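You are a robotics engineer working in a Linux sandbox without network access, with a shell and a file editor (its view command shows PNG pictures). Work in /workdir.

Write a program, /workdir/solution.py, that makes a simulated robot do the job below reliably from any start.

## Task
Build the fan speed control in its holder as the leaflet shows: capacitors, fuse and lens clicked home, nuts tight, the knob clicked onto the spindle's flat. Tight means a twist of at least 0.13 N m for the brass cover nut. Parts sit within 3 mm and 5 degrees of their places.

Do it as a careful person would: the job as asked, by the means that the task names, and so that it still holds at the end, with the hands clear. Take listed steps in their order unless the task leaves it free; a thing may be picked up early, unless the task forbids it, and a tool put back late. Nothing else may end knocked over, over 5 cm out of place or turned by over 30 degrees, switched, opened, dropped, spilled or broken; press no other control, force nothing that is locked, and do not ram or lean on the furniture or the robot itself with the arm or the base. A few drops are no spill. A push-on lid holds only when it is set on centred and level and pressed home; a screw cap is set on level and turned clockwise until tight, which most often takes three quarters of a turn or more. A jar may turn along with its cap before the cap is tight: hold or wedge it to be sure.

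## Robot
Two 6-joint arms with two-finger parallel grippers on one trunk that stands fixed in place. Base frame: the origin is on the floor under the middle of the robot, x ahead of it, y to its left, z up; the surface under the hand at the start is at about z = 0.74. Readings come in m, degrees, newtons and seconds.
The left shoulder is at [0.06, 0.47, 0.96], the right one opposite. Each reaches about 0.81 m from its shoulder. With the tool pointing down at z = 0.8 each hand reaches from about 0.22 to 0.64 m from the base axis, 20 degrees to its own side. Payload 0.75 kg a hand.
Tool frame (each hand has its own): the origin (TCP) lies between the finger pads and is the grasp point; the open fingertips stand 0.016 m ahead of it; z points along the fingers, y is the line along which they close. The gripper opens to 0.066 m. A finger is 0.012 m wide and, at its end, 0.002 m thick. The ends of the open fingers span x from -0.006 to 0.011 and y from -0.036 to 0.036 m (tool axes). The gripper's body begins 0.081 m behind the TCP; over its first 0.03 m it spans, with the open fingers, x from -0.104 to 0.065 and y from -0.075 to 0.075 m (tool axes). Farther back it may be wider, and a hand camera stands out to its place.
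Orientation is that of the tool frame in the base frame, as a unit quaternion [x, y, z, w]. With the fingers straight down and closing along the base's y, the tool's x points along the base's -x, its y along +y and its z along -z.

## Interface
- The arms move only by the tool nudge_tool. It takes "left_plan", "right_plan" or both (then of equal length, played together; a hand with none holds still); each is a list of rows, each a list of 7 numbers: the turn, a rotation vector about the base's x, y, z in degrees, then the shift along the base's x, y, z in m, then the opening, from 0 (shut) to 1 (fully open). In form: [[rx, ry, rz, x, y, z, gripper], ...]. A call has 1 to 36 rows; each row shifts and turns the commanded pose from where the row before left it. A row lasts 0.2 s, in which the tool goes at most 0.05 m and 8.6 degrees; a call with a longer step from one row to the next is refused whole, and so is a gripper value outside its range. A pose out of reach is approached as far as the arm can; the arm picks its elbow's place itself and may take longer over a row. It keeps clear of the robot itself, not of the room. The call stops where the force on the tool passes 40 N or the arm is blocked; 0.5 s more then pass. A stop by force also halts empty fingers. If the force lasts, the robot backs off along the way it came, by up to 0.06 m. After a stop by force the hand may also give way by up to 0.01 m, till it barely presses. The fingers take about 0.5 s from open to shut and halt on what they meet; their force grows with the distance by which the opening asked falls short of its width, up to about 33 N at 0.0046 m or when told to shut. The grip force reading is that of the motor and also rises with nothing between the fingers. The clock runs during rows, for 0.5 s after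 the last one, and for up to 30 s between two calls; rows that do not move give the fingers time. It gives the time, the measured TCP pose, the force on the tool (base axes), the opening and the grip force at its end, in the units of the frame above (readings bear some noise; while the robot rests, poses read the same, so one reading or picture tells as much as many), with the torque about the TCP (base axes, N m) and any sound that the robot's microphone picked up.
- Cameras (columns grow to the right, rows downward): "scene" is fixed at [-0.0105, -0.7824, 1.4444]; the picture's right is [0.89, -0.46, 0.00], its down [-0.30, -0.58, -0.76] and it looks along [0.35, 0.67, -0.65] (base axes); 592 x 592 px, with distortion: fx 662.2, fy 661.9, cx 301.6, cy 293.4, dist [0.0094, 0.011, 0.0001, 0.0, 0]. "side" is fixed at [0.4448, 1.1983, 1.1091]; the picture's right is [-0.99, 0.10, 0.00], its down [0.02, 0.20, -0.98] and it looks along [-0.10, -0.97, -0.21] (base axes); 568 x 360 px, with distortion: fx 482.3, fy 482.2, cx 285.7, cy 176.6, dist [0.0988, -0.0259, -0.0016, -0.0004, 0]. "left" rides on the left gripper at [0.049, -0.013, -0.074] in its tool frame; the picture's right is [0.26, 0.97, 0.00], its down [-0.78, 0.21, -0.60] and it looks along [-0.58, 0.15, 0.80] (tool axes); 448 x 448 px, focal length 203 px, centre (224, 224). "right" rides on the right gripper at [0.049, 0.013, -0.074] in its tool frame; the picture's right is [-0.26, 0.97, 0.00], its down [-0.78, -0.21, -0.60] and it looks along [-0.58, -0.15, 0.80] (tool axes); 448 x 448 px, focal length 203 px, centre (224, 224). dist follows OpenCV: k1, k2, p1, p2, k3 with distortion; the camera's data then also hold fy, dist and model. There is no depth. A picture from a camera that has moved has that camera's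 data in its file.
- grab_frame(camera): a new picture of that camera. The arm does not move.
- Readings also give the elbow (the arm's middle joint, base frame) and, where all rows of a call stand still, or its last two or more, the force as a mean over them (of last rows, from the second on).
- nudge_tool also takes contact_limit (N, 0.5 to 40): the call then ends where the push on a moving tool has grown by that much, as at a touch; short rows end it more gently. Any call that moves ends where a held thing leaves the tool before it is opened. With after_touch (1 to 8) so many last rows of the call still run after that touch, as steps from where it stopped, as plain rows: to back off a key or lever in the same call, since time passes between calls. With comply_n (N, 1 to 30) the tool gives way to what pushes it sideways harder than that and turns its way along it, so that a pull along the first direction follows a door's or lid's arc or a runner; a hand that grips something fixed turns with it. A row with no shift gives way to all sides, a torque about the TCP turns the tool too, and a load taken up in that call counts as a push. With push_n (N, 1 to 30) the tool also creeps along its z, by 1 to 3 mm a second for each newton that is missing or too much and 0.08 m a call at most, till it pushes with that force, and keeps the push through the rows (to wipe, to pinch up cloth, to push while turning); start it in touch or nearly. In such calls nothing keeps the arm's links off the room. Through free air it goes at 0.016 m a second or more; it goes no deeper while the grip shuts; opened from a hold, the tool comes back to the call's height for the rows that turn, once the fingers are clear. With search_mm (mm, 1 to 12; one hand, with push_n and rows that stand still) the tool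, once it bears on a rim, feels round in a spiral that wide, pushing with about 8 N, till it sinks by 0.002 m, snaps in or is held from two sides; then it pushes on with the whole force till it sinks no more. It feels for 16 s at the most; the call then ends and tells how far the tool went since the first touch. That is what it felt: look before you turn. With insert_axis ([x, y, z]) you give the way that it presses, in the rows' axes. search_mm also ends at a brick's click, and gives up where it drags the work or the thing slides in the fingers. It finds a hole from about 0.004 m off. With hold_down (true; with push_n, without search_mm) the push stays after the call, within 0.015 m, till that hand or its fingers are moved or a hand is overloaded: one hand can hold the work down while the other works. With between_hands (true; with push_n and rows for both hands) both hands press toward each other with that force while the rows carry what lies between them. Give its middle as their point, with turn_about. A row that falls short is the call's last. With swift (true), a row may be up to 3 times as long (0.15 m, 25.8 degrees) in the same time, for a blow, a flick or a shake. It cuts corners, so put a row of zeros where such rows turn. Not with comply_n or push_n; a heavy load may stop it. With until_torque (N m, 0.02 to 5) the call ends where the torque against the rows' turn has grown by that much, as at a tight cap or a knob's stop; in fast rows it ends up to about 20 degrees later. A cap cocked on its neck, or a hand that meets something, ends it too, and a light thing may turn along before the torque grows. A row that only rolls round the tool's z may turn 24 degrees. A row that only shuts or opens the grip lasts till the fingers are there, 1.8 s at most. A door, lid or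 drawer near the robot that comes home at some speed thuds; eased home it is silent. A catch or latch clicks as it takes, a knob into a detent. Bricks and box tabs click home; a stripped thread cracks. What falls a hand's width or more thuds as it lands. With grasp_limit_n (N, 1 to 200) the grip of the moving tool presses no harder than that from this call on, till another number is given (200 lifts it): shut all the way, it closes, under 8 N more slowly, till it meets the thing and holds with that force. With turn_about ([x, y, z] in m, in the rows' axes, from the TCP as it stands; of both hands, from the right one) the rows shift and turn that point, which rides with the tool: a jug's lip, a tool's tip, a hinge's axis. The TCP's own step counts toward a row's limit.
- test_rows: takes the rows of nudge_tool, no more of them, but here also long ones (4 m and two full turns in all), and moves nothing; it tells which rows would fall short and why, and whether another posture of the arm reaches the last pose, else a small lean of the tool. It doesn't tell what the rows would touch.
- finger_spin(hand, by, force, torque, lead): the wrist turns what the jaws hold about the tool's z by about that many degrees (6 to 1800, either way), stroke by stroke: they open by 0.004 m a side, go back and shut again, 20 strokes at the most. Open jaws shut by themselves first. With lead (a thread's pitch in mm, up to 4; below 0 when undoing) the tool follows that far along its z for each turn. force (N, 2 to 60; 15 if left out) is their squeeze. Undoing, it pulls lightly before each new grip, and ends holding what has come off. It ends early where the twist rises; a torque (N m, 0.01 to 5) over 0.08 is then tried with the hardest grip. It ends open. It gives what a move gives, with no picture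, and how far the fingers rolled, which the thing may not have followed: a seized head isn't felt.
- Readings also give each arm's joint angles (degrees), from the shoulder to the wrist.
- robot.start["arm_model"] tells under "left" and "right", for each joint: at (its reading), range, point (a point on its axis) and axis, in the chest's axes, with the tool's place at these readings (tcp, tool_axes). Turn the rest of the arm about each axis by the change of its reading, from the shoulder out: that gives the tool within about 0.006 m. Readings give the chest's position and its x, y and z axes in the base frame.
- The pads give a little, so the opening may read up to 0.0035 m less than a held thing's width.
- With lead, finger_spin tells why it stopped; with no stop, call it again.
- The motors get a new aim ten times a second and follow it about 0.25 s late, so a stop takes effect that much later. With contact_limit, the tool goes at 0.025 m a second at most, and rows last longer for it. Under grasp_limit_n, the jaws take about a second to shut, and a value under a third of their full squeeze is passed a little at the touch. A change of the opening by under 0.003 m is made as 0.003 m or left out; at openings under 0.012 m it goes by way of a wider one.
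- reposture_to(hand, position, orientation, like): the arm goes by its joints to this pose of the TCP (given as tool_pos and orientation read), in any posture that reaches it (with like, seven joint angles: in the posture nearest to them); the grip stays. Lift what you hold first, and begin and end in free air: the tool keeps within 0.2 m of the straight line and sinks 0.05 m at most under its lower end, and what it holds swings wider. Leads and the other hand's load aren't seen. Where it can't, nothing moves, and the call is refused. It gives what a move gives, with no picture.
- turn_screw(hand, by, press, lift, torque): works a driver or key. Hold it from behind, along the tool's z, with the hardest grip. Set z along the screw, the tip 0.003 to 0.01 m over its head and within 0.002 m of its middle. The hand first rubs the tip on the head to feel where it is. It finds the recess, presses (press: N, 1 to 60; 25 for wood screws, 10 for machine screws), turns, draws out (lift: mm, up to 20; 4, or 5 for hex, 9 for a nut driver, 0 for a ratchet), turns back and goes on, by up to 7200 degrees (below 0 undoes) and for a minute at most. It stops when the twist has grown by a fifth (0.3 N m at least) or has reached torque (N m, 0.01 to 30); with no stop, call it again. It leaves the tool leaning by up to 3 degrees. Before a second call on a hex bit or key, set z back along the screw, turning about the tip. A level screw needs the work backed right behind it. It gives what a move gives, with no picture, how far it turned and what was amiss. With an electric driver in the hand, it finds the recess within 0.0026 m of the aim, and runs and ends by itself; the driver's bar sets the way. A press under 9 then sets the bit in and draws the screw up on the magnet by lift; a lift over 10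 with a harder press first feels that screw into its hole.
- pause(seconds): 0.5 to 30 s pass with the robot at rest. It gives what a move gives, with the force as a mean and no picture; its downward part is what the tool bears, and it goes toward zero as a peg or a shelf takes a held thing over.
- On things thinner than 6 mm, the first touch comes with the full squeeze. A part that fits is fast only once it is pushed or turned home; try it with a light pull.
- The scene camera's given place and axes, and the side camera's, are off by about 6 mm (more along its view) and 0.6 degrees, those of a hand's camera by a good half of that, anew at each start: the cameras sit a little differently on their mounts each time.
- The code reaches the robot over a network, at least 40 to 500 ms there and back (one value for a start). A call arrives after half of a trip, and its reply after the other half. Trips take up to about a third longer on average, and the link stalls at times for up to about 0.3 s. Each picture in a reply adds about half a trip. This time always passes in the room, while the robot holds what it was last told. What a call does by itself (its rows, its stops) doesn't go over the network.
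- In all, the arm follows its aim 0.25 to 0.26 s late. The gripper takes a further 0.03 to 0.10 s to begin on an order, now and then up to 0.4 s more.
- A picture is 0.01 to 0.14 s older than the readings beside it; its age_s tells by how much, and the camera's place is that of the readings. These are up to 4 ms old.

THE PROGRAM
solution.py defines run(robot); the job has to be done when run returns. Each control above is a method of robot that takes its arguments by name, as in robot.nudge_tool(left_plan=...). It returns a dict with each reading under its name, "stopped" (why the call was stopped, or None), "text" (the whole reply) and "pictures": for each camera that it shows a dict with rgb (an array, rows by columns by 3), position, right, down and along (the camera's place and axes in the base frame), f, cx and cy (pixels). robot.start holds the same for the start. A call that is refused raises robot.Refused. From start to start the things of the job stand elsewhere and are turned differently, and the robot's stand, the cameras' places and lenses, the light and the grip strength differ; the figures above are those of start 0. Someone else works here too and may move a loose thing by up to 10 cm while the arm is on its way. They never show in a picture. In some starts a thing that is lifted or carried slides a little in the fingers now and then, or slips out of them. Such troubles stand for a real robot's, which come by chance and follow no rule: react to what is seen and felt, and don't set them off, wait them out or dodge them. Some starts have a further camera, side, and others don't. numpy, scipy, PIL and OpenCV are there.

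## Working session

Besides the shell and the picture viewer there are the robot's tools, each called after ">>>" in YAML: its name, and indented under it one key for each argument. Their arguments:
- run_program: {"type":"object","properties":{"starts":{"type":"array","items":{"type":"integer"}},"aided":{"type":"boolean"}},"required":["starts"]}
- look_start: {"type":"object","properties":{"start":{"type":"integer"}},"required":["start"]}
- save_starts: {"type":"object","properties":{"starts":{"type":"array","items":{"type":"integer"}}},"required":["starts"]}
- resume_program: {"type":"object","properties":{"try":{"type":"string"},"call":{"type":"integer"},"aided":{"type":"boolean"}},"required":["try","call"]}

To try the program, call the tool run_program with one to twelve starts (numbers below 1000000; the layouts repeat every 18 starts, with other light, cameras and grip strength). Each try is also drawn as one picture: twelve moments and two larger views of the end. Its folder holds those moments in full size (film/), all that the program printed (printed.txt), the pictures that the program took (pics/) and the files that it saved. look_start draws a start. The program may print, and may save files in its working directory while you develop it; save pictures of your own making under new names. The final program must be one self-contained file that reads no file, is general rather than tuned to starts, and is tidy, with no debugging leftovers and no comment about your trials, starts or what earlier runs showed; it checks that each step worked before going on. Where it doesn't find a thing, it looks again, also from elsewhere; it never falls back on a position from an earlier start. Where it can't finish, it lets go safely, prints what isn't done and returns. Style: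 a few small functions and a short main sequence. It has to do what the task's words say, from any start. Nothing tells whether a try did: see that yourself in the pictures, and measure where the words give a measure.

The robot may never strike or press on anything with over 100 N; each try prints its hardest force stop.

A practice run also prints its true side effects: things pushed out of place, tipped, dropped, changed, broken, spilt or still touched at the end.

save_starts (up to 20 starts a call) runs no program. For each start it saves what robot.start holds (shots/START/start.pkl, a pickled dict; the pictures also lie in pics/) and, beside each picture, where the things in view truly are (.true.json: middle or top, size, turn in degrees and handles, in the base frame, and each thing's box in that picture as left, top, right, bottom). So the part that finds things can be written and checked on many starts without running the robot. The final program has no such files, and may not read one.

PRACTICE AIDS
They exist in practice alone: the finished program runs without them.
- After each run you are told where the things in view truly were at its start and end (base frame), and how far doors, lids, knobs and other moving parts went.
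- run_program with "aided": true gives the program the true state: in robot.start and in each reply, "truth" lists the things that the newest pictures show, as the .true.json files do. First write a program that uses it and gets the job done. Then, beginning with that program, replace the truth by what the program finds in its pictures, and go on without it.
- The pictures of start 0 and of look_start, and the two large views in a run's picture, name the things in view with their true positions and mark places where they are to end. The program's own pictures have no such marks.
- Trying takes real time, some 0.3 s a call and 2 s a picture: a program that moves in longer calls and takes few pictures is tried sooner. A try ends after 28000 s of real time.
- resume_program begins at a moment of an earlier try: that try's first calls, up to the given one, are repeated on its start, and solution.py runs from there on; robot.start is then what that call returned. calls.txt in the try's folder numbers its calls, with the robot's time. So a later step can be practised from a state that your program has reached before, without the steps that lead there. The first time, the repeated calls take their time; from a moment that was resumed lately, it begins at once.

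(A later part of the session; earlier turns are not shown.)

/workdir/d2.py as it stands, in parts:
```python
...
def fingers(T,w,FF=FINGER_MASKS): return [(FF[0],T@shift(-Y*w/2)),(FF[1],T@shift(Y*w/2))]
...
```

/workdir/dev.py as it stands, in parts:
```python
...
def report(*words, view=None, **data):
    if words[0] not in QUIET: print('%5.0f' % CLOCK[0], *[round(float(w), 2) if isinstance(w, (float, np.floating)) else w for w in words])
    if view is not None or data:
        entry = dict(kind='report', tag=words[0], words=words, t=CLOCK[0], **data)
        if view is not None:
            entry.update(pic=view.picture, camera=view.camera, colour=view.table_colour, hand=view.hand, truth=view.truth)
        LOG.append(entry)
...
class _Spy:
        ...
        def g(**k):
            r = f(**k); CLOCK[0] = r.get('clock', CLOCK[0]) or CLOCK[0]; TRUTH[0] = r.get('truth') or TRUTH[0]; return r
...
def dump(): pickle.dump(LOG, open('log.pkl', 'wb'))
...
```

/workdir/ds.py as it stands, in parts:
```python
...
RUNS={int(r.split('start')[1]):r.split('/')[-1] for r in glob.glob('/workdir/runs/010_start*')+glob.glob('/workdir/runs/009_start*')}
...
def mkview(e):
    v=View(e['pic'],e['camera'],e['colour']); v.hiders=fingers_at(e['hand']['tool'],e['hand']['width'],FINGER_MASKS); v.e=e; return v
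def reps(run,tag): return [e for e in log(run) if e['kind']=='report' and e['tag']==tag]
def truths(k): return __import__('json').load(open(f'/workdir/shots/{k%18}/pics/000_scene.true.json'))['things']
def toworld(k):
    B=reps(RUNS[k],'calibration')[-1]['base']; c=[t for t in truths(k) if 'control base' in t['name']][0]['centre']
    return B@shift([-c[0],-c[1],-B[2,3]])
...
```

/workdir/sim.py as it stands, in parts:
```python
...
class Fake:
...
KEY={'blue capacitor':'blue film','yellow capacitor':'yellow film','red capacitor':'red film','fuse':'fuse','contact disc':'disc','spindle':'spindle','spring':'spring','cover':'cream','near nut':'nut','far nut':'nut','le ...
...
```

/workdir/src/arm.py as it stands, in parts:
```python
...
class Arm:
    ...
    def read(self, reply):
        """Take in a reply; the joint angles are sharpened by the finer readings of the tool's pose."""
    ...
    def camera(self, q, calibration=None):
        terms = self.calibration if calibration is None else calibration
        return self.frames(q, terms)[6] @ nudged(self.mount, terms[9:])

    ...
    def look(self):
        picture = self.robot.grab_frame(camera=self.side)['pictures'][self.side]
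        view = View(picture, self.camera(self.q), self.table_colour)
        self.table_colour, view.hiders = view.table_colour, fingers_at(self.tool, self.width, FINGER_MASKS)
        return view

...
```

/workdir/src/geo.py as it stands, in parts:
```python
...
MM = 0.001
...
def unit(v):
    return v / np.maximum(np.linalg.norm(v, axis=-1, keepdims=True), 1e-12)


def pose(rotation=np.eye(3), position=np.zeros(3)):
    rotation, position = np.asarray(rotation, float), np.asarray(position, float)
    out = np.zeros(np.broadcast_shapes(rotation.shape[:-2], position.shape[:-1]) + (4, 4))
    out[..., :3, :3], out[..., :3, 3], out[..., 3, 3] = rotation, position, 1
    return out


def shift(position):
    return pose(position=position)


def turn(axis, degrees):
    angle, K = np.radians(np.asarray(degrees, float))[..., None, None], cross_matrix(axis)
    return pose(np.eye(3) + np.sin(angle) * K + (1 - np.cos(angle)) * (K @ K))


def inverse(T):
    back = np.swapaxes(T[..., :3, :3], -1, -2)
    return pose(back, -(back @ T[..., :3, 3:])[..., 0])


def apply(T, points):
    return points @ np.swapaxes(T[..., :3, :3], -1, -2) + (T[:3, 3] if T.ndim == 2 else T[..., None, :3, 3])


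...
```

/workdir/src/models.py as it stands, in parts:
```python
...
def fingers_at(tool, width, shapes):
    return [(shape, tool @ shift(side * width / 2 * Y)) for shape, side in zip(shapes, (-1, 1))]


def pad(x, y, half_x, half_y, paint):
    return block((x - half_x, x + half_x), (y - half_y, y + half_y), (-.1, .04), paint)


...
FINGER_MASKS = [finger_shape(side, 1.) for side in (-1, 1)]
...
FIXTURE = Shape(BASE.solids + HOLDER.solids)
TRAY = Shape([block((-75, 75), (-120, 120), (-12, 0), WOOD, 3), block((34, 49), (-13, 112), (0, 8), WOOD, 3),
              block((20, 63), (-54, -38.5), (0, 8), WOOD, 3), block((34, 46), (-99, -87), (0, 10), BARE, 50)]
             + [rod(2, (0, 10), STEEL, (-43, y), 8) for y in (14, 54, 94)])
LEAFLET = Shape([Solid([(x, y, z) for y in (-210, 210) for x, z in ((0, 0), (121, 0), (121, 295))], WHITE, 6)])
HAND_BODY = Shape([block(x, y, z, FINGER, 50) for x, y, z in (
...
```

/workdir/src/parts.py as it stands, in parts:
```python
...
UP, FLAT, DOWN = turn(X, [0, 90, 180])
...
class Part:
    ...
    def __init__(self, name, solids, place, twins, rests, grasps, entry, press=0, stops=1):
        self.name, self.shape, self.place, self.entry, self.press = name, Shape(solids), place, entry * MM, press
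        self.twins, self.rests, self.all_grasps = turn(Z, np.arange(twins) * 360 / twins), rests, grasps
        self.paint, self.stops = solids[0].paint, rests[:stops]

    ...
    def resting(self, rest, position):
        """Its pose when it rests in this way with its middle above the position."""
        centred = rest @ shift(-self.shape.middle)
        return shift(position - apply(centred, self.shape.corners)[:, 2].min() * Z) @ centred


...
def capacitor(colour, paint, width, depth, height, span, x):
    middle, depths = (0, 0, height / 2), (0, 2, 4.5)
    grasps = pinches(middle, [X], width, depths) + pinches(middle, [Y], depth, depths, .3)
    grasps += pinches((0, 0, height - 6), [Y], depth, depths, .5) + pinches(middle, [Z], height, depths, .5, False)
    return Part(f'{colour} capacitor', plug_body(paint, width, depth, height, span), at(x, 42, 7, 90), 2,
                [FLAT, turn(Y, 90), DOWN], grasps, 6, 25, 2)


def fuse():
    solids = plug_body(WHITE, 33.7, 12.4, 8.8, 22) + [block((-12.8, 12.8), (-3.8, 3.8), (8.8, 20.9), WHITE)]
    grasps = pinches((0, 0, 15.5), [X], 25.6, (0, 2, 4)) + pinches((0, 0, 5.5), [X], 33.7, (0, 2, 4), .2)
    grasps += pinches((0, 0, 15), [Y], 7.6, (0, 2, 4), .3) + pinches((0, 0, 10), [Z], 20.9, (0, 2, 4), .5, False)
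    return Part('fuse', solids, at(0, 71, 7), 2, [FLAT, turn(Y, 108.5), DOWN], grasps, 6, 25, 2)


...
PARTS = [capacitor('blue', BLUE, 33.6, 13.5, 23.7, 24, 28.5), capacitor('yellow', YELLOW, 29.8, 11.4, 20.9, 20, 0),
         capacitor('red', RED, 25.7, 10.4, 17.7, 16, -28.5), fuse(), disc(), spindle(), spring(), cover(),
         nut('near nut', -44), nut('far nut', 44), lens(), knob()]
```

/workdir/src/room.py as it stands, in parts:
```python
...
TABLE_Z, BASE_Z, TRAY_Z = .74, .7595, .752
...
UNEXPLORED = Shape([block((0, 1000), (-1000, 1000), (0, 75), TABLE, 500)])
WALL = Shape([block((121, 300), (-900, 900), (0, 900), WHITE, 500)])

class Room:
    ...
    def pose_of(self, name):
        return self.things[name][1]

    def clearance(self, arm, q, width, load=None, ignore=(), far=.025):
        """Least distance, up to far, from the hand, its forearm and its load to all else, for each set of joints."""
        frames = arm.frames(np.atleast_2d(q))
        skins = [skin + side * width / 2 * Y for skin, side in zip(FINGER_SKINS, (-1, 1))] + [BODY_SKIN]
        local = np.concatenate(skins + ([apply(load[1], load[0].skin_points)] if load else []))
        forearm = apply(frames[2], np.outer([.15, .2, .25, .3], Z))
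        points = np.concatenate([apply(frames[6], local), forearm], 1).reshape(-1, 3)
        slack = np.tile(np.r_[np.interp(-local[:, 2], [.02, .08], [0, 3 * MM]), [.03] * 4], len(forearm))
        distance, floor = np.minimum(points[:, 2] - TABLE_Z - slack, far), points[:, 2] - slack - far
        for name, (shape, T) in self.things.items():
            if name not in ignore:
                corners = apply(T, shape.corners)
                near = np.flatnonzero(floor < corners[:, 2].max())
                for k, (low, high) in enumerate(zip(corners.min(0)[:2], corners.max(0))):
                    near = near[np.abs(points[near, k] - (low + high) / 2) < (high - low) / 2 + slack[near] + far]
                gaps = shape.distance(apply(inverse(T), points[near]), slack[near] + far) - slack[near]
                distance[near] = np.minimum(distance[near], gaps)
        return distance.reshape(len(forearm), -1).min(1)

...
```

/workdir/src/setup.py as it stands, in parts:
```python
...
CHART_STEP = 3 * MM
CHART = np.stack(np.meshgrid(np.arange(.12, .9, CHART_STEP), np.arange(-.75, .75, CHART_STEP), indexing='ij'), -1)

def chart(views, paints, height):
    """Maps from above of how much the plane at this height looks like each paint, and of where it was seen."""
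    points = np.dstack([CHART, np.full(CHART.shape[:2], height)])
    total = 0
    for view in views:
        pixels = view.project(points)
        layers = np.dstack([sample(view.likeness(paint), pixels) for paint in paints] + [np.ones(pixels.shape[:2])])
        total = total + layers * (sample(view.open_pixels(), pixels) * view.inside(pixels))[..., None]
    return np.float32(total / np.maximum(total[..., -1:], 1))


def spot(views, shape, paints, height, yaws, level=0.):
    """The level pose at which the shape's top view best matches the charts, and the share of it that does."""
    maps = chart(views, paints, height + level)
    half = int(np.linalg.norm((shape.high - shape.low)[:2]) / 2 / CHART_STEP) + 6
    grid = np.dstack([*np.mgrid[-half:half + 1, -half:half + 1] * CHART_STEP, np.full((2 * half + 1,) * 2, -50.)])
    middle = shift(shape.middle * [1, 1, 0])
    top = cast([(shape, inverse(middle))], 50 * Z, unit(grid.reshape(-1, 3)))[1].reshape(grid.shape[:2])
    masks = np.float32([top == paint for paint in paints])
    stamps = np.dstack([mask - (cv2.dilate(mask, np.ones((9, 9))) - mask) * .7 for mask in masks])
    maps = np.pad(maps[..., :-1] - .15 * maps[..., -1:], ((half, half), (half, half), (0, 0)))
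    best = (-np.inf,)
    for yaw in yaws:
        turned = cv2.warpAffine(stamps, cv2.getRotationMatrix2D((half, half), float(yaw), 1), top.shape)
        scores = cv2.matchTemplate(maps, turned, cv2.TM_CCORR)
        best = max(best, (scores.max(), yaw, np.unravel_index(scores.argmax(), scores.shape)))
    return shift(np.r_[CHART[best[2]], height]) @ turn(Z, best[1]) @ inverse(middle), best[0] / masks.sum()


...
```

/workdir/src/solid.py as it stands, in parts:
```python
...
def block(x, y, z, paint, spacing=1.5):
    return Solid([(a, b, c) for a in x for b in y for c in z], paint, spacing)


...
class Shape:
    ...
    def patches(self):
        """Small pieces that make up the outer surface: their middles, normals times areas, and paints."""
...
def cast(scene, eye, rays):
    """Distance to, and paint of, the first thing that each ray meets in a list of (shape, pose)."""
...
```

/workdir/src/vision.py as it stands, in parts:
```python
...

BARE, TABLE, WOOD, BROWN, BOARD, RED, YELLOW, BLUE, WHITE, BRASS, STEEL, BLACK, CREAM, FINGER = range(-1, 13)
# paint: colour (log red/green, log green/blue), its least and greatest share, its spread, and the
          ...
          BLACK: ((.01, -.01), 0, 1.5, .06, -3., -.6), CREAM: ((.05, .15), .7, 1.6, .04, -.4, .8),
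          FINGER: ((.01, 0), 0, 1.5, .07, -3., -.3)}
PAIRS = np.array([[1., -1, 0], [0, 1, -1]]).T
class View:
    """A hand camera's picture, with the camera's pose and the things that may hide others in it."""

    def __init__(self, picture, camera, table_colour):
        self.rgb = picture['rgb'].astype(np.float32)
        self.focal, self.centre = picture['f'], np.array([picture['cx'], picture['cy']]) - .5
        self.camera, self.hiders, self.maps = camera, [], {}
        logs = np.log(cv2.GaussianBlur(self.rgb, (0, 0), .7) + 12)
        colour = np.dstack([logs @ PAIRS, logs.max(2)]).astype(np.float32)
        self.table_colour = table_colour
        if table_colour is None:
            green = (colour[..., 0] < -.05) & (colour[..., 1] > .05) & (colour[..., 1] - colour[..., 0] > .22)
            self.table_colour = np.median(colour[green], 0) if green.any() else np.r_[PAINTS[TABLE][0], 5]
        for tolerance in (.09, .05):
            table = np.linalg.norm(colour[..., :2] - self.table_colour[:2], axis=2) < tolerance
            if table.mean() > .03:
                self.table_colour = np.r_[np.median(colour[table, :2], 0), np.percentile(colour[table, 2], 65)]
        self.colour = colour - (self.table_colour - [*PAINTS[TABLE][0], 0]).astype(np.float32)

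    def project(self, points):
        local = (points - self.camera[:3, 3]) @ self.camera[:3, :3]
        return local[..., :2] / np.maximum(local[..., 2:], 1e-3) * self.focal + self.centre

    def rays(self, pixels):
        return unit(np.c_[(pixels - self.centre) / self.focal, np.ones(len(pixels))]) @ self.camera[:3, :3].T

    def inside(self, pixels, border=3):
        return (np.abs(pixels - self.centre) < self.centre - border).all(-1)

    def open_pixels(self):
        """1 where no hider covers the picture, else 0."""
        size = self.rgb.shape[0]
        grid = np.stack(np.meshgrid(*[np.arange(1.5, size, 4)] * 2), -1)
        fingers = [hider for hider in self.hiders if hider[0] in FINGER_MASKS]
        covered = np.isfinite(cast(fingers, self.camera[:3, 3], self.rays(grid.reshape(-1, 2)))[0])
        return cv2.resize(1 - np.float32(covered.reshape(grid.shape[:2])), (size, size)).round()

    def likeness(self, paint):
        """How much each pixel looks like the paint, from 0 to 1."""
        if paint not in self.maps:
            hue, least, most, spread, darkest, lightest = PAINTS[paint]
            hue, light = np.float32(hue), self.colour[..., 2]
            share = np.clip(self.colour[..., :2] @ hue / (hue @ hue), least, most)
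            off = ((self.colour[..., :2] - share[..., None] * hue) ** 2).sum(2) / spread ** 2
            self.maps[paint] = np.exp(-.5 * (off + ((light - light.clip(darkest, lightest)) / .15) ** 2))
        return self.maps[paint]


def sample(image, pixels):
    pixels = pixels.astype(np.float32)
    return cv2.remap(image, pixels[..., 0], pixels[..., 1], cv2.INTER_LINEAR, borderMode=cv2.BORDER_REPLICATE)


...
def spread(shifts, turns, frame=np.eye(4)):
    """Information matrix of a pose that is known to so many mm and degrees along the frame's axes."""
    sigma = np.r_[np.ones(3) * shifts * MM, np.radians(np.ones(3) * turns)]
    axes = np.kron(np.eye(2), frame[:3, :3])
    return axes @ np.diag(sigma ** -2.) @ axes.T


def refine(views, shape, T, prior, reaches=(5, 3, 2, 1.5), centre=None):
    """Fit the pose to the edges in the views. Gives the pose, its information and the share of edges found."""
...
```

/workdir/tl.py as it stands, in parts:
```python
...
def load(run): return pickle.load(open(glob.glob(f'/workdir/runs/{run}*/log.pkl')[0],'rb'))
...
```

```bash
cd /workdir && python - <<'E'
s=open('src/parts.py').read()
s=s.replace("[FLAT, turn(Y, 108.5), DOWN], grasps, 6, 25, 2)","[FLAT, turn(Y, 90), DOWN], grasps, 6, 25, 2)")
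open('src/parts.py','w').write(s)
s=open('src/vision.py').read()
a=s.index("    def open_pixels"); b=s.index("    def likeness")
s=s[:a]+'''    def expect(self, things):
        """Note which known things the picture should show, besides the fingers."""
        self.hiders = self.fingers + list(things)
        size = self.rgb.shape[0]
        grid = np.stack(np.meshgrid(*[np.arange(1.5, size, 4)] * 2), -1)
        depth, paint = cast(self.hiders, self.camera[:3, 3], self.rays(grid.reshape(-1, 2)))
        self.expected = np.where(np.isfinite(depth), paint, TABLE).reshape(grid.shape[:2])

    def unexplained(self, paint):
        """0 where a finger, the backdrop or a known thing of about this paint should be, else 1."""
        alike = [FINGER, BACKDROP] + [other for family in FAMILIES if paint in family for other in family]
        known = cv2.dilate(np.float32(np.isin(self.expected, alike)), np.ones((3, 3)))
        return 1 - cv2.resize(known, self.rgb.shape[:2], interpolation=cv2.INTER_NEAREST)

'''+s[b:]
s=s.replace("    def __init__(self, picture, camera, table_colour):","    def __init__(self, picture, camera, fingers, table_colour):")
s=s.replace("self.camera, self.hiders, self.maps = camera, [], {}","self.camera, self.fingers, self.maps = camera, fingers, {}\n        self.expect([])")
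s=s.replace("CREAM, FINGER = range(-1, 13)","CREAM, FINGER, BACKDROP = range(-1, 14)\nFAMILIES = (WHITE, STEEL, CREAM, BLACK, BARE), (YELLOW, BRASS), (RED,), (BLUE,), (WOOD,), (BLACK, BROWN)")
s=s.replace("FINGER: ((.01, 0), 0, 1.5, .07, -3., -.3)}","FINGER: ((.01, 0), 0, 1.5, .07, -3., -.3), BACKDROP: ((.02, .04), 0, 2., .05, -.5, 1.)}")
open('src/vision.py','w').write(s)
s=open('src/arm.py').read()
s=s.replace("""        view = View(picture, self.camera(self.q), self.table_colour)
        self.table_colour, view.hiders = view.table_colour, fingers_at(self.tool, self.width, FINGER_MASKS)
""","""        view = View(picture, self.camera(self.q), fingers_at(self.tool, self.width, FINGER_MASKS), self.table_colour)
        self.table_colour = view.table_colour
""")
open('src/arm.py','w').write(s)
s=open('src/models.py').read()
s=s.replace("(121, 295))], WHITE, 6)])","(121, 295))], BACKDROP, 6)])\nLEAFLET_FOOT = Shape([block((0, 12), (-210, 210), (0, 2), BACKDROP, 99), block((-14, 14), (-235, 235), (0, 1), TABLE, 99)])")
open('src/models.py','w').write(s)
s=open('src/room.py').read()
s=s.replace("(0, 900), WHITE, 500)])","(0, 900), BACKDROP, 500)])")
s=s.replace("""    def clearance(""","""    def prepare(self, views, *left_out):
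        \"\"\"Tell the views which things they should show, except those left out.\"\"\"
        for view in views:
            view.expect(thing for name, thing in self.things.items() if name not in left_out + ('unexplored',))
        return views

    def clearance(""")
open('src/room.py','w').write(s)
s=open('src/setup.py').read()
a=s.index("def chart("); b=s.index("def spot(")
s=s[:a]+'''def chart(views, paints, height):
    """Maps from above of how much the plane at this height looks like each paint, and of where it was seen."""
    points = np.dstack([CHART, np.full(CHART.shape[:2], height)])
    total = 0
    for view in views:
        pixels = view.project(points)
        layers = np.dstack([sample(view.likeness(paint), pixels) for paint in paints] + [np.ones(pixels.shape[:2])])
        weight = (.3 / np.linalg.norm(points - view.camera[:3, 3], axis=2)) ** 3 * view.inside(pixels)
        total = total + layers * (sample(view.unexplained(paints[0]), pixels) * weight)[..., None]
    return np.float32(total / np.maximum(total[..., -1:], .4))


'''+s[b:]
s=s.replace("def spot(views, shape, paints, height, yaws, level=0.):","def spot(views, shape, paints, height, yaws, where=1):").replace("maps = chart(views, paints, height + level)","maps = chart(views, paints, height) * np.atleast_3d(where)")
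s=s.replace("maps = np.pad(maps[..., :-1] - .15 * maps[..., -1:],","maps = np.pad(np.float32(maps[..., :-1] - .15 * maps[..., -1:]),")
open('src/setup.py','w').write(s)
s=open('ds.py').read()
s=s.replace("v=View(e['pic'],e['camera'],e['colour']); v.hiders=fingers_at(e['hand']['tool'],e['hand']['width'],FINGER_MASKS); v.e=e; return v",
"D=shift([0,0,.0025*(e.get('new') is None)]); v=View(e['pic'],D@e['camera'],fingers_at(D@e['hand']['tool'],e['hand']['width'],FINGER_MASKS),e['colour']); v.e=e; return v")
open('ds.py','w').write(s)
s=open('dev.py').read()
s=s.replace("entry = dict(kind='report',","entry = dict(kind='report', new=1,")
open('dev.py','w').write(s)
E
cat > src/find.py <<'E'


# ---------------------------------------------------------------- finding the parts

RANDOM = np.random.default_rng(0)


def map_furniture(room, views):
    """Find the table's outline, the leaflet and the parts board."""
    base = room.pose_of('base')
    green = cv2.morphologyEx(np.uint8(chart(views, [TABLE], TABLE_Z)[..., 0] > .4), cv2.MORPH_OPEN, np.ones((4, 4)))
    top = cv2.fillConvexPoly(0 * green, cv2.convexHull(cv2.findNonZero(green)), 1)
    room.inland = cv2.distanceTransform(np.pad(top, 1), cv2.DIST_L2, 5)[1:-1, 1:-1] * CHART_STEP
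    yaw = np.degrees(np.arctan2(base[1, 0], base[0, 0]))
    behind = np.abs((CHART - base[:2, 3]) @ base[:2, 0] - .11) < .07
    guess, _ = spot(room.prepare(views, 'leaflet', 'wall'), LEAFLET_FOOT, (BACKDROP, TABLE), TABLE_Z, yaw + np.arange(-8, 9), behind)
    leaflet, _, share = refine(views, LEAFLET, guess, spread((6, 8, .3), (.1, .1, 1)), (9, 6, 4, 2))
    report('leaflet', share)
    room.things.update(leaflet=(LEAFLET, leaflet), wall=(WALL, leaflet))
    guess, match = spot(room.prepare(views), TRAY, (WOOD,), TRAY_Z, range(-90, 90, 3), top)
    fits = [refine(views, TRAY, guess @ turn(Z, half), spread((5, 5, 1), (.2, .2, 2)), (7, 4, 2, 1.5)) for half in (0, 180)]
    report('tray', match, fits[0][2], fits[1][2])
    if match > .25:
        room.things['tray'] = (TRAY, max(fits, key=lambda fit: fit[2])[0])


def colour_evidence(views, part):
    """For each view and paint of the part, a picture that is above 0 for that paint and below 0 against it."""
    return [{paint: (view.likeness(paint) - .35) * view.unexplained(paint) - .1 * (1 - view.unexplained(paint))
             for paint in set(part.shape.patches[2]) - {BARE}} for view in views]


def colour_match(views, evidence, part, poses):
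    """For each pose, how much of the part's surface shows its paints, beside a part of its mean size that all does."""
    points, normals, paints = part.shape.patches
    placed, gain = apply(poses, points), 0
    weights = np.where(paints == part.paint, 1, np.where(paints == STEEL, .3, 1))
    for view, maps in zip(views, evidence):
        eye = unit(apply(inverse(poses), view.camera[:3, 3][None])[:, 0] - part.shape.middle)
        areas, pixels = np.maximum(eye @ normals.T, 0) * weights, view.project(placed)
        areas *= view.inside(pixels)
        for paint, picture in maps.items():
            gain = gain + (areas[:, paints == paint] * sample(picture, pixels[:, paints == paint])).sum(1)
    return gain / (len(views) * .65 * (np.linalg.norm(normals, axis=1) @ weights) / 4)


def rough_poses(views, part, place, count):
    """The few poses near the place that best match the colours in the views, and how well they do."""
    evidence, size = colour_evidence(views, part), np.linalg.norm(part.shape.high - part.shape.middle)
    poses = np.array([part.resting(turn(Z, yaw) @ rest, place) for rest in part.rests for yaw in range(0, 360, 20)])
    poses, middle = poses @ shift(part.shape.middle), shift(-part.shape.middle)
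    scale = np.r_[[3 * MM + size / 10] * 2, 3 * MM, [1.5 * MM / size] * 2, .15]
    for shrink in np.geomspace(1, .15, 10):
        steps = RANDOM.normal(size=(len(poses), 8 + 300 // len(poses), 6)) * scale * shrink
        steps[:, 0] = 0
        turns = Rotation.from_rotvec(steps[..., 3:].reshape(-1, 3)).as_matrix().reshape(steps.shape[:2] + (3, 3))
        trials = pose(turns @ poses[:, None, :3, :3], poses[:, None, :3, 3] + steps[..., :3])
        lowest = (trials[..., 2, :3] @ (part.shape.corners - part.shape.middle).T).min(-1) + trials[..., 2, 3]
        trials[..., 2, 3] += np.maximum(TABLE_Z - MM - lowest, 0)
        scores = colour_match(views, evidence, part, trials.reshape(-1, 4, 4) @ middle).reshape(trials.shape[:2])
        poses, scores = trials[np.arange(len(poses)), scores.argmax(1)], scores.max(1)
        keep = distinct(part, poses, scores)[:max(count, int(len(poses) * .7))]
        poses, scores = poses[keep], scores[keep]
    return poses[:count] @ middle, scores[:count]


def distinct(part, poses, scores):
    """Indices of the poses, best first, without those that are turned nearly like a better one."""
    keep = []
    for k in np.argsort(-scores):
        if not keep or turn_apart(part, poses[k], poses[keep]).min() > 18:
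            keep.append(k)
    return keep


def turn_apart(part, T, others):
    """Degrees between a pose of the part and others, at the twin that is nearest."""
    traces = np.einsum('tij,...ij->...t', (T @ part.twins)[:, :3, :3], others[..., :3, :3])
    return np.degrees(np.arccos(np.clip((traces.max(-1) - 1) / 2, -1, 1)))


def views_of(views, point, count):
    """The views that show the point best."""
    def merit(view):
        pixel = view.project(point)
        seen = view.inside(pixel, 15) and view.expected[int(pixel[1]) // 4, int(pixel[0]) // 4] not in (FINGER, BACKDROP)
        return seen / np.linalg.norm(point - view.camera[:3, 3])
    return [view for view in sorted(views, key=merit, reverse=True)[:count] if merit(view)]


def candidates(room, views, part):
    """Where the views show something like the part: (match, pose), best first."""
    room.prepare(views, part.name)
    size = np.sqrt(np.prod(np.sort(part.shape.high - part.shape.low)[1:])) / CHART_STEP / 3
    peaks = []
    for height in (TABLE_Z, TRAY_Z, BASE_Z):
        top = min(apply(part.resting(part.rests[0], height * Z), part.shape.solids[0].corners)[:, 2].max(), height + .04)
        like = chart(views, [part.paint], .7 * top + .3 * height)[..., 0] * (room.inland > 0)
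        score = cv2.GaussianBlur(like, (0, 0), size) - .7 * cv2.GaussianBlur(like, (0, 0), 2.5 * size)
        peaks += [(score[i, j], *CHART[i, j], height) for i, j in np.argwhere((score == cv2.dilate(score, np.ones((7, 7)))) & (score > .02))]
    found, places = [], []
    for score, *place in sorted(peaks, reverse=True):
        near = views_of(views, np.array(place), 4)
        if near and len(found) < 4 and score > .35 * max(peaks)[0] and all(np.linalg.norm(np.subtract(place, other)[:2]) > .018 for other in places):
            poses, scores = rough_poses(near, part, np.array(place), 1)
            found.append((scores[0], poses[0]))
            places.append(place)
    return sorted(found, key=lambda find: -find[0])


def fit_part(room, views, part, guess):
    """The pose near the guess that best matches edges and colours in close views, and how well it does."""
    room.prepare(views, part.name)
    place = np.r_[apply(guess, part.shape.middle)[:2], apply(guess, part.shape.corners)[:, 2].min()]
    poses, _ = rough_poses(views, part, place, 5)
    fits = [refine(views, part.shape, T, spread(4, 12), (7, 5, 3, 2, 1.5, 1.5)) for T in poses]
    poses, shares = np.array([fit[0] for fit in fits]), np.array([fit[2] for fit in fits])
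    matches = colour_match(views, colour_evidence(views, part), part, poses)
    best = np.argmax(shares + .3 * matches)
    return poses[best], shares[best], matches[best]
E
echo "geo kin solid vision models parts arm room setup plan find" > order
cat > tmp/t4.py <<'E'
from sim import *
import sys,time,d2
def rep(*w,**k): print('  ',*[round(float(a),2) if isinstance(a,(float,np.floating)) else a for a in w],end='')
d2.report=rep
FIND=[PARTS[k] for k in (7,4,11,0,1,2,3,5,10,8,9,6)]
for k in map(int,sys.argv[1:]):
    t0=time.time()
    room=Room(Fake(k)); B=reps(RUNS[k],'calibration')[-1]['base']; B=shift([0,0,.0025])@B; room.things['base']=(FIXTURE,B)
    views=[mkview(e) for e in reps(RUNS[k],'survey')]; W=toworld(k); Wi=inverse(W)
    print('==',k,len(views),end=''); map_furniture(room,views); tr=truths(k)
    for n,key,c in (('leaflet','leaflet',LEAFLET.middle),('tray','board',0*Z)):
        t=[t for t in tr if key in t['name']][0]; T=Wi@room.pose_of(n); print('  ',n,((apply(T,c)-t['centre'])[:2]*1e3).round(),round(np.degrees(np.arctan2(T[1,0],T[0,0]))-t['yaw']-90,1),end='')
    i=np.argwhere(room.inland>0); print(' table',(CHART[tuple(i.T)].min(0)-B[:2,3]).round(3),(CHART[tuple(i.T)].max(0)-B[:2,3]).round(3),round(time.time()-t0))
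    out=[]
    for p in FIND:
        c=candidates(room,views,p); ts=[t for t in tr if KEY[p.name] in t['name']]
        if not c: out.append(p.name+' NONE'); continue
        room.things[p.name]=(p.shape,c[0][1])
        err=[min(np.linalg.norm(apply(Wi@T,p.shape.middle)-t['centre']) for t in ts)*1e3 for s,T in c]
        out.append(p.name[:6]+' '+'/'.join('%.2f(%.0f)'%(s,e) for (s,T),e in list(zip(c,err))[:2])+('!!!' if err[0]>9 else ''))
    print('   ','; '.join(out),round(time.time()-t0))
    pickle.dump({n:T for n,(s,T) in room.things.items()},open(f'tmp/survey_{k}.pkl','wb'))
E
./py tmp/t4.py 0 1 2 3 4 6 > tmp/o1 2>&1 & ./py tmp/t4.py 8 9 11 13 16 > tmp/o2 2>&1; wait; cat tmp/o1 tmp/o2
```

```text
== 0 16   leaflet 0.55   tray 0.7 0.53 0.45   leaflet [ 1. -0.] -0.0   tray [-1. -1.] 0.0 table [-0.171 -0.633] [0.225 0.615] 4
    cover 0.50(4); contac 0.78(2)/0.48(852); knob 0.54(920)/0.45(823)!!!; blue c 0.75(1); yellow 0.81(0)/0.25(343); red ca 0.62(6)/0.26(229); fuse 0.84(233)/0.65(268)!!!; spindl 0.38(624)/0.34(206)!!!; lens 0.69(1)/0.18(212); near n 0.80(1)/0.77(2); far nu 0.77(2)/0.36(142); spring 0.97(285)/0.92(243)!!! 38
== 1 16   leaflet 0.59   tray 0.64 0.58 0.45   leaflet [ 2. -1.] -0.3   tray [-1.  0.] -0.5 table [-0.171 -0.635] [0.219 0.613] 4
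    cover 0.42(12)!!!; contac 0.56(3)/0.15(145); knob 0.18(246)/0.15(159)!!!; blue c 0.80(2)/0.02(58); yellow 0.92(1)/0.29(452); red ca 0.85(2)/0.41(325); fuse 0.54(558)/0.16(396)!!!; spindl 0.17(167)/0.11(342)!!!; lens 0.54(2)/0.41(279); near n 0.73(58)/0.72(77)!!!; far nu 0.71(87)/0.66(2)!!!; spring 0.51(508)/0.35(418)!!! 39
== 2 16   leaflet 0.65   tray 0.49 0.6 0.45   leaflet [ 2. -1.] -0.1   tray [1. 0.] 0.1 table [-0.174 -0.616] [0.228 0.614] 3
    cover 0.08(543)/-0.21(51)!!!; contac 0.56(392)/0.46(388)!!!; knob 0.83(863)/-0.05(6)!!!; blue c 0.71(7)/0.30(247); yellow 0.85(2)/0.41(297); red ca 0.44(1)/0.34(263); fuse 0.57(364)/0.37(385)!!!; spindl 0.16(3)/0.08(303); lens 0.77(1)/0.35(253); near n 0.72(1)/0.53(1); far nu 0.61(40)/0.53(1)!!!; spring 0.37(664)/0.31(74)!!! 37
== 3 16   leaflet 0.59   tray 0.71 0.63 0.49   leaflet [1. 1.] 0.2   tray [ 1. -0.] 0.0 table [-0.171 -0.634] [0.222 0.614] 3
    cover 0.56(6); contac 0.92(2)/0.38(680); knob -0.21(477)/-0.23(3)!!!; blue c 0.75(7)/0.31(654); yellow 1.06(1)/0.28(152); red ca 0.82(6)/0.26(267); fuse 0.59(9)/0.56(248); spindl 0.12(2)/0.09(158); lens 0.60(1)/0.18(134); near n 0.80(2)/0.57(1); far nu 0.59(1)/0.46(86); spring 0.77(582)/0.76(591)!!! 29
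== 4 16   leaflet 0.42   tray 0.76 0.7 0.53   leaflet [ 3. 39.] -0.9   tray [-0.  1.] -0.2 table [-0.172 -0.614] [0.218 0.613] 3
    cover 0.44(11)!!!; contac 0.90(1)/0.68(415); knob -0.12(6)/-0.26(154); blue c 0.81(2); yellow 0.97(6)/0.30(66); red ca 1.03(1)/0.36(258); fuse 1.13(139)/1.13(131)!!!; spindl 0.13(3)/0.11(245); lens 0.84(1)/0.19(137); near n 0.72(1)/0.60(1); far nu 0.60(1)/0.48(77); spring 1.04(158)/0.88(151)!!! 30
== 6 16   leaflet 0.7   tray 0.72 0.72 0.55   leaflet [ 1. -0.] -0.2   tray [ 0. -0.] -0.1 table [-0.18  -0.635] [0.234 0.616] 3
    cover 0.54(3); contac 0.79(1)/-0.15(370); knob -0.07(3)/-0.41(195); blue c 0.93(7); yellow 1.04(1)/0.28(347); red ca 0.76(7)/0.27(144); fuse 0.67(2); spindl 0.44(353)/0.29(1)!!!; lens 0.64(1)/0.14(301); near n 0.85(2)/0.75(1); far nu 0.75(1)/0.43(125); spring 0.70(951)/0.18(3)!!! 28
== 8 16   leaflet 0.59   tray 0.71 0.66 0.53   leaflet [1. 0.] 0.1   tray [-1.  1.] -0.8 table [-0.177 -0.631] [0.225 0.611] 4
    cover 0.40(7); contac 0.71(1)/-0.02(263); knob -0.03(542)/-0.06(545)!!!; blue c 0.79(2)/0.06(177); yellow 1.00(2)/0.22(307); red ca 0.94(3)/0.38(315); fuse 0.66(3)/0.30(373); spindl 0.32(2)/0.03(261); lens 0.82(3)/0.20(182); near n 0.70(1)/0.68(1); far nu 0.68(1)/0.35(69); spring 0.56(429)/0.50(405)!!! 43
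== 9 16   leaflet 0.6   tray 0.73 0.57 0.42   leaflet [1. 0.] -0.0   tray [-1.  0.] -0.4 table [-0.171 -0.634] [0.216 0.617] 4
    cover 0.47(5); contac 0.96(1)/-0.08(539); knob 0.38(298)/0.30(382)!!!; blue c 0.69(10)/-0.13(287)!!!; yellow 1.08(2)/0.31(272); red ca 0.88(6)/0.35(192); fuse 0.49(3)/0.25(288); spindl 0.34(585)/0.29(498)!!!; lens 0.83(3)/0.28(358); near n 0.78(2)/0.65(3); far nu 0.65(2)/0.50(104); spring 0.59(332)/0.40(1)!!! 34
== 11 16   leaflet 0.66   tray 0.63 0.65 0.49   leaflet [ 2. -2.] 0.3   tray [ 1. -0.] -0.3 table [-0.17  -0.615] [0.226 0.612] 3
    cover 0.42(13)!!!; contac 0.37(2)/0.01(540); knob 0.74(621)/0.63(512)!!!; blue c 1.01(0); yellow 0.80(1)/0.23(167); red ca 0.71(1)/0.30(346); fuse 0.91(1)/0.11(752); spindl 0.60(349)/0.54(467)!!!; lens 0.73(2)/0.30(192); near n 0.65(1)/0.62(1); far nu 0.62(1)/0.50(205); spring 0.70(146)/0.47(1)!!! 33
== 13 16   leaflet 0.65   tray 0.64 0.65 0.48   leaflet [ 2. -0.] 0.1   tray [-1.  0.] -0.2 table [-0.171 -0.636] [0.222 0.615] 3
    cover 0.27(13)!!!; contac -0.07(313)/-0.09(4)!!!; knob 0.19(381)/0.04(240)!!!; blue c 0.42(1)/0.16(380); yellow 0.92(1)/0.27(359); red ca 0.84(1)/0.42(232); fuse 0.18(2)/0.14(683); spindl 0.27(298)/0.26(1)!!!; lens 0.60(3)/0.40(232); near n 0.74(1)/0.71(2); far nu 0.71(2)/0.59(165); spring 0.39(270)/0.38(1)!!! 39
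== 16 16   leaflet 0.57   tray 0.66 0.54 0.43   leaflet [ 1. -1.] -0.2   tray [-1. -1.] -0.6 table [-0.17 -0.61] [0.22  0.614] 4
    cover 0.13(13)/-0.21(458)!!!; contac 0.16(3)/-0.05(570); knob 0.03(7); blue c 0.89(6)/0.08(431); yellow 0.72(1)/0.32(78); red ca 0.92(7)/0.35(373); fuse 0.63(4)/0.22(621); spindl 0.15(189)/0.06(113)!!!; lens 0.64(2)/0.35(328); near n 0.74(2)/0.58(4); far nu 0.58(4)/0.40(176); spring 0.56(678)/0.50(3)!!! 36
```

```bash
cd /workdir && cat > tmp/t5.py <<'E'
from sim import *
import sys
ims=[]
for k in map(int,sys.argv[1:]):
    room=Room(Fake(k)); B=reps(RUNS[k],'calibration')[-1]['base']; B=shift([0,0,.0025])@B; room.things['base']=(FIXTURE,B)
    views=[mkview(e) for e in reps(RUNS[k],'survey')]; map_furniture(room,views); room.prepare(views)
    pts=np.dstack([CHART,np.full(CHART.shape[:2],.75)]); tot=0
    for v in views:
        pix=v.project(pts); w=(.3/np.linalg.norm(pts-v.camera[:3,3],axis=2))**3*v.inside(pix)*sample(v.unexplained(RED),pix)
        tot=tot+np.dstack([sample(v.rgb,pix),np.ones(w.shape)])*w[...,None]
    x0=int((B[0,3]-.2-.12)/.003); sl=lambda a:a[x0:x0+150,30:470][::-1,::-1]
    ims.append(sl((tot[...,:3]/np.maximum(tot[...,3:],.1)).astype(np.uint8)))
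    for ps in ((WHITE,CREAM,BLACK),(STEEL,BRASS,YELLOW)):
        ims.append(sl((np.dstack([chart(views,[p],.75)[...,0] for p in ps])*255).astype(np.uint8)))
grid(ims,3)
E
./py tmp/t5.py 1 2 4 11 13 16
```

```text
(no output)
```

View /workdir/tmp/a.png

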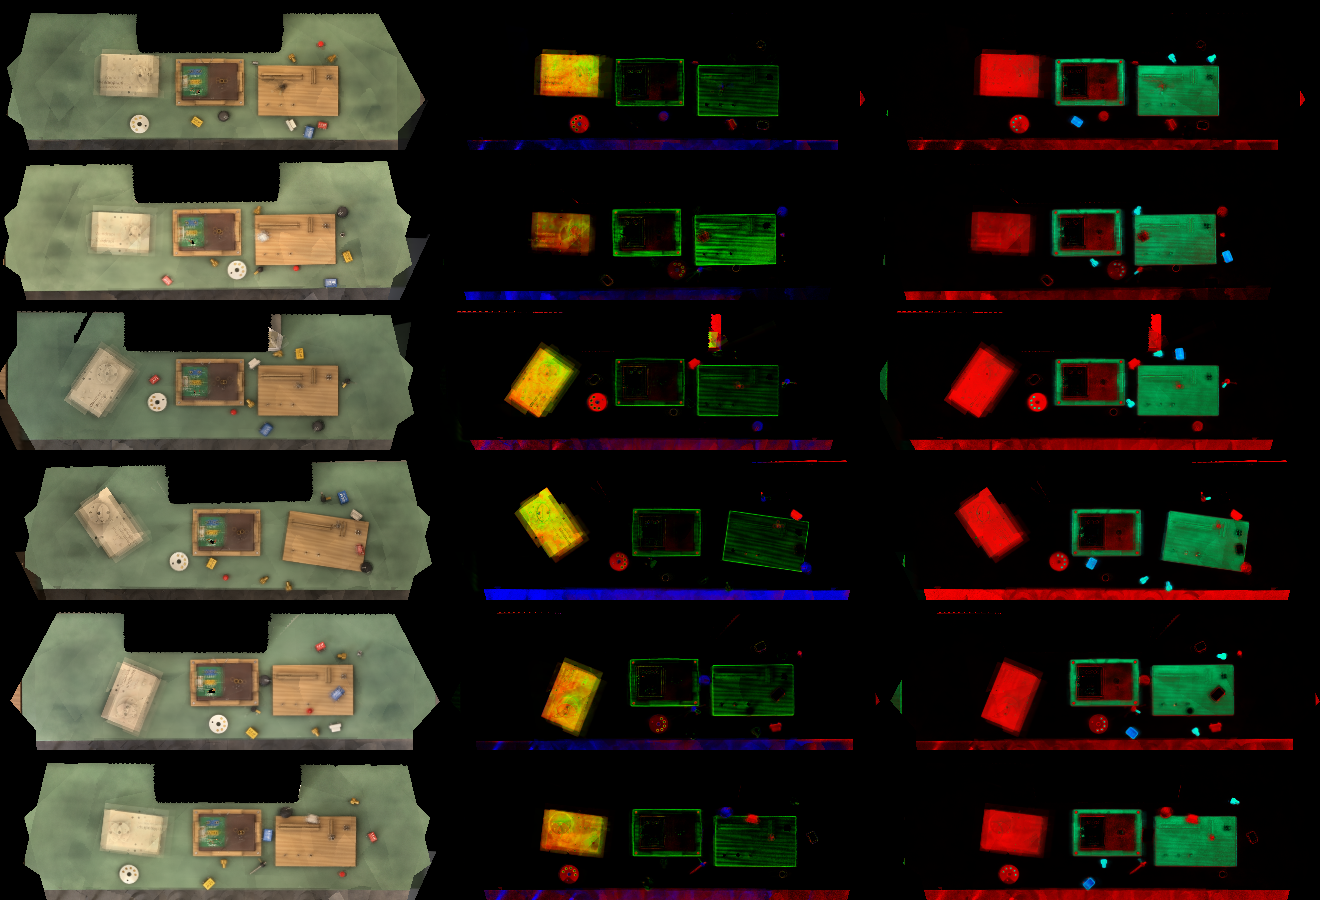

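```bash
cd /workdir && ls tmp/fit_* && cat > tmp/t6.py <<'E'
from sim import *
import sys
NAMES='BARE TABLE WOOD BROWN BOARD RED YELLOW BLUE WHITE BRASS STEEL BLACK CREAM FINGER BACKDROP'.split()
idx=dict(blue=0,yellow=1,red=2,fuse=3,disc=4,spindle=5,spring=6,cover=7,nut=8,lens=10,knob=11)
D=shift([0,0,.0025]); data=[]
for k in sorted(RUNS):
    if k==3: continue
    S=pickle.load(open(f'tmp/survey_{k}.pkl','rb'))
    th={'base':(FIXTURE,S['base']),'tray':(TRAY,S['tray'])}
    if k!=4: th['leaflet']=(LEAFLET,S['leaflet'])
    for n,i in idx.items():
        for j,(kk,p,T,q) in enumerate(pickle.load(open(f'tmp/fit_{n}.pkl','rb'))):
            if kk==k: th[n+str(j)]=(PARTS[i].shape,D@T)
    pickle.dump({n:T for n,(s,T) in th.items()},open(f'tmp/true_{k}.pkl','wb'))
    for e in reps(RUNS[k],'survey')+reps(RUNS[k],'close')[::2]:
        v=mkview(e); g=np.stack(np.meshgrid(*[np.arange(1,448,2)]*2),-1)
        sc=v.fingers+list(th.values()); d,p=cast(sc,v.camera[:3,3],v.rays(g.reshape(-1,2))); p=p.reshape(224,224); d=d.reshape(224,224)
        for a in np.unique(p[p>=0]):
            m=cv2.erode(np.uint8((p==a)&(d<.33)),np.ones((3,3) if a!=FINGER else (9,9)))>0
            if m.sum()>3: c=v.colour[1::2,1::2][m]; data.append((k,e['hand']['side'],a,c[np.random.choice(len(c),min(len(c),300))],v.table_colour,v.rgb[1::2,1::2][m].max(1).mean()))
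pickle.dump(data,open('tmp/colours.pkl','wb'))
E
./py tmp/t6.py; cat > tmp/t7.py <<'E'
from sim import *
np.set_printoptions(precision=2)
NAMES='BARE TABLE WOOD BROWN BOARD RED YELLOW BLUE WHITE BRASS STEEL BLACK CREAM FINGER BACKDROP'.split()
data=pickle.load(open('tmp/colours.pkl','rb'))
keys=sorted({d[:2] for d in data})
print('        table          ',*[NAMES[a+1].ljust(17) for a in (WOOD,WHITE,CREAM,BLACK,FINGER,BACKDROP)])
for k in keys:
    row=[np.median([d[4] for d in data if d[:2]==k],0)]
    for a in (WOOD,WHITE,CREAM,BLACK,FINGER,BACKDROP):
        c=[d[3] for d in data if d[:2]==k and d[2]==a]; row.append(np.median(np.concatenate(c),0) if c else np.zeros(3))
    print('%2d%s'%(k[0],k[1][0]),*['%5.2f%5.2f%5.2f |'%tuple(r) for r in row])
for a in range(1,14):
    c=np.concatenate([d[3] for d in data if d[2]==a]); print(NAMES[a+1],np.percentile(c,[5,25,50,75,95],axis=0).T.round(2).tolist())
E
./py tmp/t7.py
```

```text
tmp/fit_blue.pkl
tmp/fit_cover.pkl
tmp/fit_disc.pkl
tmp/fit_fuse.pkl
tmp/fit_knob.pkl
tmp/fit_lens.pkl
tmp/fit_nut.pkl
tmp/fit_red.pkl
tmp/fit_spindle.pkl
tmp/fit_spring.pkl
tmp/fit_yellow.pkl
        table           WOOD              WHITE             CREAM             BLACK             FINGER            BACKDROP         
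 0l -0.06 0.26 4.92 |  0.16 0.26 0.30 | -0.01-0.02 0.52 |  0.03 0.09 0.51 | -0.01-0.08-0.79 | -0.01-0.01-1.24 |  0.01-0.00 0.20 |
 0r -0.09 0.25 4.85 |  0.16 0.25 0.33 |  0.00-0.02 0.55 |  0.00 0.00 0.00 | -0.02-0.06-0.83 | -0.01-0.02-1.17 |  0.01-0.00 0.08 |
 1l -0.11 0.27 4.93 |  0.16 0.27 0.25 | -0.01-0.03 0.48 |  0.02 0.08 0.43 | -0.02-0.07-0.56 | -0.02-0.04-1.29 |  0.00-0.04 0.26 |
 1r -0.07 0.31 5.02 |  0.16 0.25 0.28 | -0.05-0.05 0.47 | -0.00 0.17-0.08 | -0.02-0.06-0.61 | -0.02-0.04-1.24 |  0.01-0.01 0.12 |
 2l -0.06 0.27 5.15 |  0.14 0.26 0.27 | -0.07-0.06 0.43 | -0.06 0.05 0.37 | -0.08 0.07-0.93 | -0.03-0.03-1.21 | -0.02-0.04 0.31 |
 2r -0.05 0.27 5.07 |  0.14 0.25 0.32 | -0.10-0.08 0.41 | -0.03 0.13 0.01 | -0.04-0.07-0.80 | -0.04-0.06-1.19 | -0.01-0.03 0.22 |
 4l -0.13 0.23 4.87 |  0.16 0.25 0.21 |  0.00-0.02 0.52 |  0.04 0.08 0.47 |  0.00 0.00 0.00 | -0.03-0.07-1.05 |  0.00 0.00 0.00 |
 4r -0.09 0.26 4.85 |  0.16 0.24 0.35 | -0.02-0.02 0.57 |  0.00 0.00 0.00 | -0.03-0.06-0.70 | -0.03-0.05-1.00 |  0.00 0.00 0.00 |
 6l -0.13 0.23 4.76 |  0.17 0.26 0.30 |  0.00-0.02 0.52 |  0.04 0.09 0.44 | -0.01-0.07-0.67 | -0.03-0.06-1.11 | -0.00-0.04 0.41 |
 6r -0.10 0.24 4.83 |  0.16 0.24 0.31 | -0.01-0.02 0.59 |  0.01 0.13 0.05 | -0.03-0.06-0.70 | -0.04-0.06-1.01 | -0.02-0.02 0.24 |
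 8l -0.11 0.22 4.96 |  0.16 0.25 0.32 | -0.00-0.02 0.60 |  0.04 0.09 0.46 | -0.03-0.10-0.69 | -0.03-0.06-1.20 | -0.02-0.06 0.31 |
 8r -0.12 0.20 4.68 |  0.17 0.25 0.27 |  0.01-0.02 0.45 |  0.03 0.09 0.53 | -0.03-0.08-0.78 | -0.04-0.06-1.10 | -0.01-0.02 0.14 |
 9l -0.15 0.21 4.85 |  0.18 0.27 0.18 |  0.01-0.02 0.52 |  0.04 0.08 0.41 | -0.03-0.06-0.82 | -0.02-0.05-1.10 | -0.02-0.06 0.27 |
 9r -0.14 0.23 4.72 |  0.17 0.26 0.29 |  0.00-0.03 0.56 |  0.00 0.00 0.00 | -0.03-0.05-0.70 | -0.02-0.05-1.06 |  0.00-0.01 0.24 |
11l -0.10 0.24 4.97 |  0.16 0.26 0.25 | -0.02-0.03 0.50 |  0.03 0.08 0.46 |  0.00 0.00 0.00 | -0.00 0.00-1.37 |  0.02-0.00 0.15 |
11r -0.10 0.27 4.94 |  0.16 0.25 0.28 |  0.01-0.01 0.38 |  0.00 0.00 0.00 | -0.02-0.06-0.90 | -0.00 0.00-1.26 |  0.02 0.02 0.10 |
13l -0.09 0.22 5.08 |  0.16 0.26 0.32 | -0.03-0.05 0.51 |  0.02 0.08 0.44 | -0.06-0.10-0.74 | -0.03-0.05-1.18 | -0.02-0.07 0.30 |
13r -0.11 0.22 5.06 |  0.16 0.25 0.26 | -0.04-0.04 0.46 |  0.00 0.17-0.03 | -0.04-0.08-0.71 | -0.03-0.06-1.15 | -0.00-0.03 0.20 |
16l -0.12 0.25 5.08 |  0.15 0.25 0.34 | -0.03-0.03 0.42 | -0.01 0.07 0.43 | -0.04-0.06-0.46 | -0.02-0.04-1.07 | -0.03-0.05 0.46 |
16r -0.08 0.27 4.90 |  0.16 0.24 0.33 |  0.01-0.01 0.43 |  0.02 0.15 0.13 | -0.02-0.05-0.67 | -0.02-0.04-1.01 | -0.00-0.01 0.27 |
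WOOD [[0.11, 0.14, 0.16, 0.18, 0.2], [0.17, 0.22, 0.25, 0.27, 0.31], [-0.3, 0.12, 0.29, 0.39, 0.52]]
BROWN [[0.09, 0.14, 0.17, 0.19, 0.23], [-0.03, 0.0, 0.02, 0.04, 0.08], [-0.63, -0.37, -0.3, -0.23, -0.08]]
BOARD [[-0.64, -0.6, -0.56, -0.49, -0.19], [0.04, 0.21, 0.24, 0.26, 0.28], [-0.34, -0.18, -0.12, -0.04, 0.24]]
RED [[0.24, 0.63, 0.82, 0.99, 1.24], [-0.06, -0.01, 0.03, 0.07, 0.18], [-0.5, 0.04, 0.3, 0.44, 0.58]]
YELLOW [[0.04, 0.13, 0.16, 0.18, 0.2], [0.41, 0.66, 0.81, 0.94, 1.14], [-0.33, 0.18, 0.41, 0.53, 0.67]]
BLUE [[-0.55, -0.45, -0.36, -0.23, -0.09], [-0.59, -0.53, -0.46, -0.35, -0.2], [-0.8, -0.09, 0.13, 0.26, 0.48]]
WHITE [[-0.12, -0.04, -0.01, 0.01, 0.03], [-0.09, -0.05, -0.03, -0.01, 0.04], [-0.13, 0.34, 0.48, 0.56, 0.66]]
BRASS [[0.02, 0.15, 0.2, 0.23, 0.32], [0.31, 0.51, 0.58, 0.64, 0.81], [-0.63, -0.16, 0.07, 0.26, 0.53]]
STEEL [[-0.14, -0.03, 0.01, 0.07, 0.16], [-0.08, -0.02, 0.03, 0.1, 0.21], [-0.83, -0.43, -0.19, 0.05, 0.37]]
BLACK [[-0.16, -0.07, -0.03, -0.01, 0.03], [-0.13, -0.09, -0.06, -0.03, 0.07], [-1.36, -0.99, -0.75, -0.53, -0.22]]
CREAM [[-0.09, -0.01, 0.02, 0.04, 0.06], [0.03, 0.07, 0.08, 0.1, 0.16], [-0.19, 0.16, 0.41, 0.52, 0.61]]
FINGER [[-0.1, -0.05, -0.02, -0.0, 0.04], [-0.14, -0.08, -0.04, -0.0, 0.07], [-1.59, -1.31, -1.14, -0.9, 0.14]]
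BACKDROP [[-0.05, -0.02, -0.0, 0.02, 0.07], [-0.09, -0.06, -0.02, 0.03, 0.14], [-0.7, -0.08, 0.23, 0.42, 0.57]]
```

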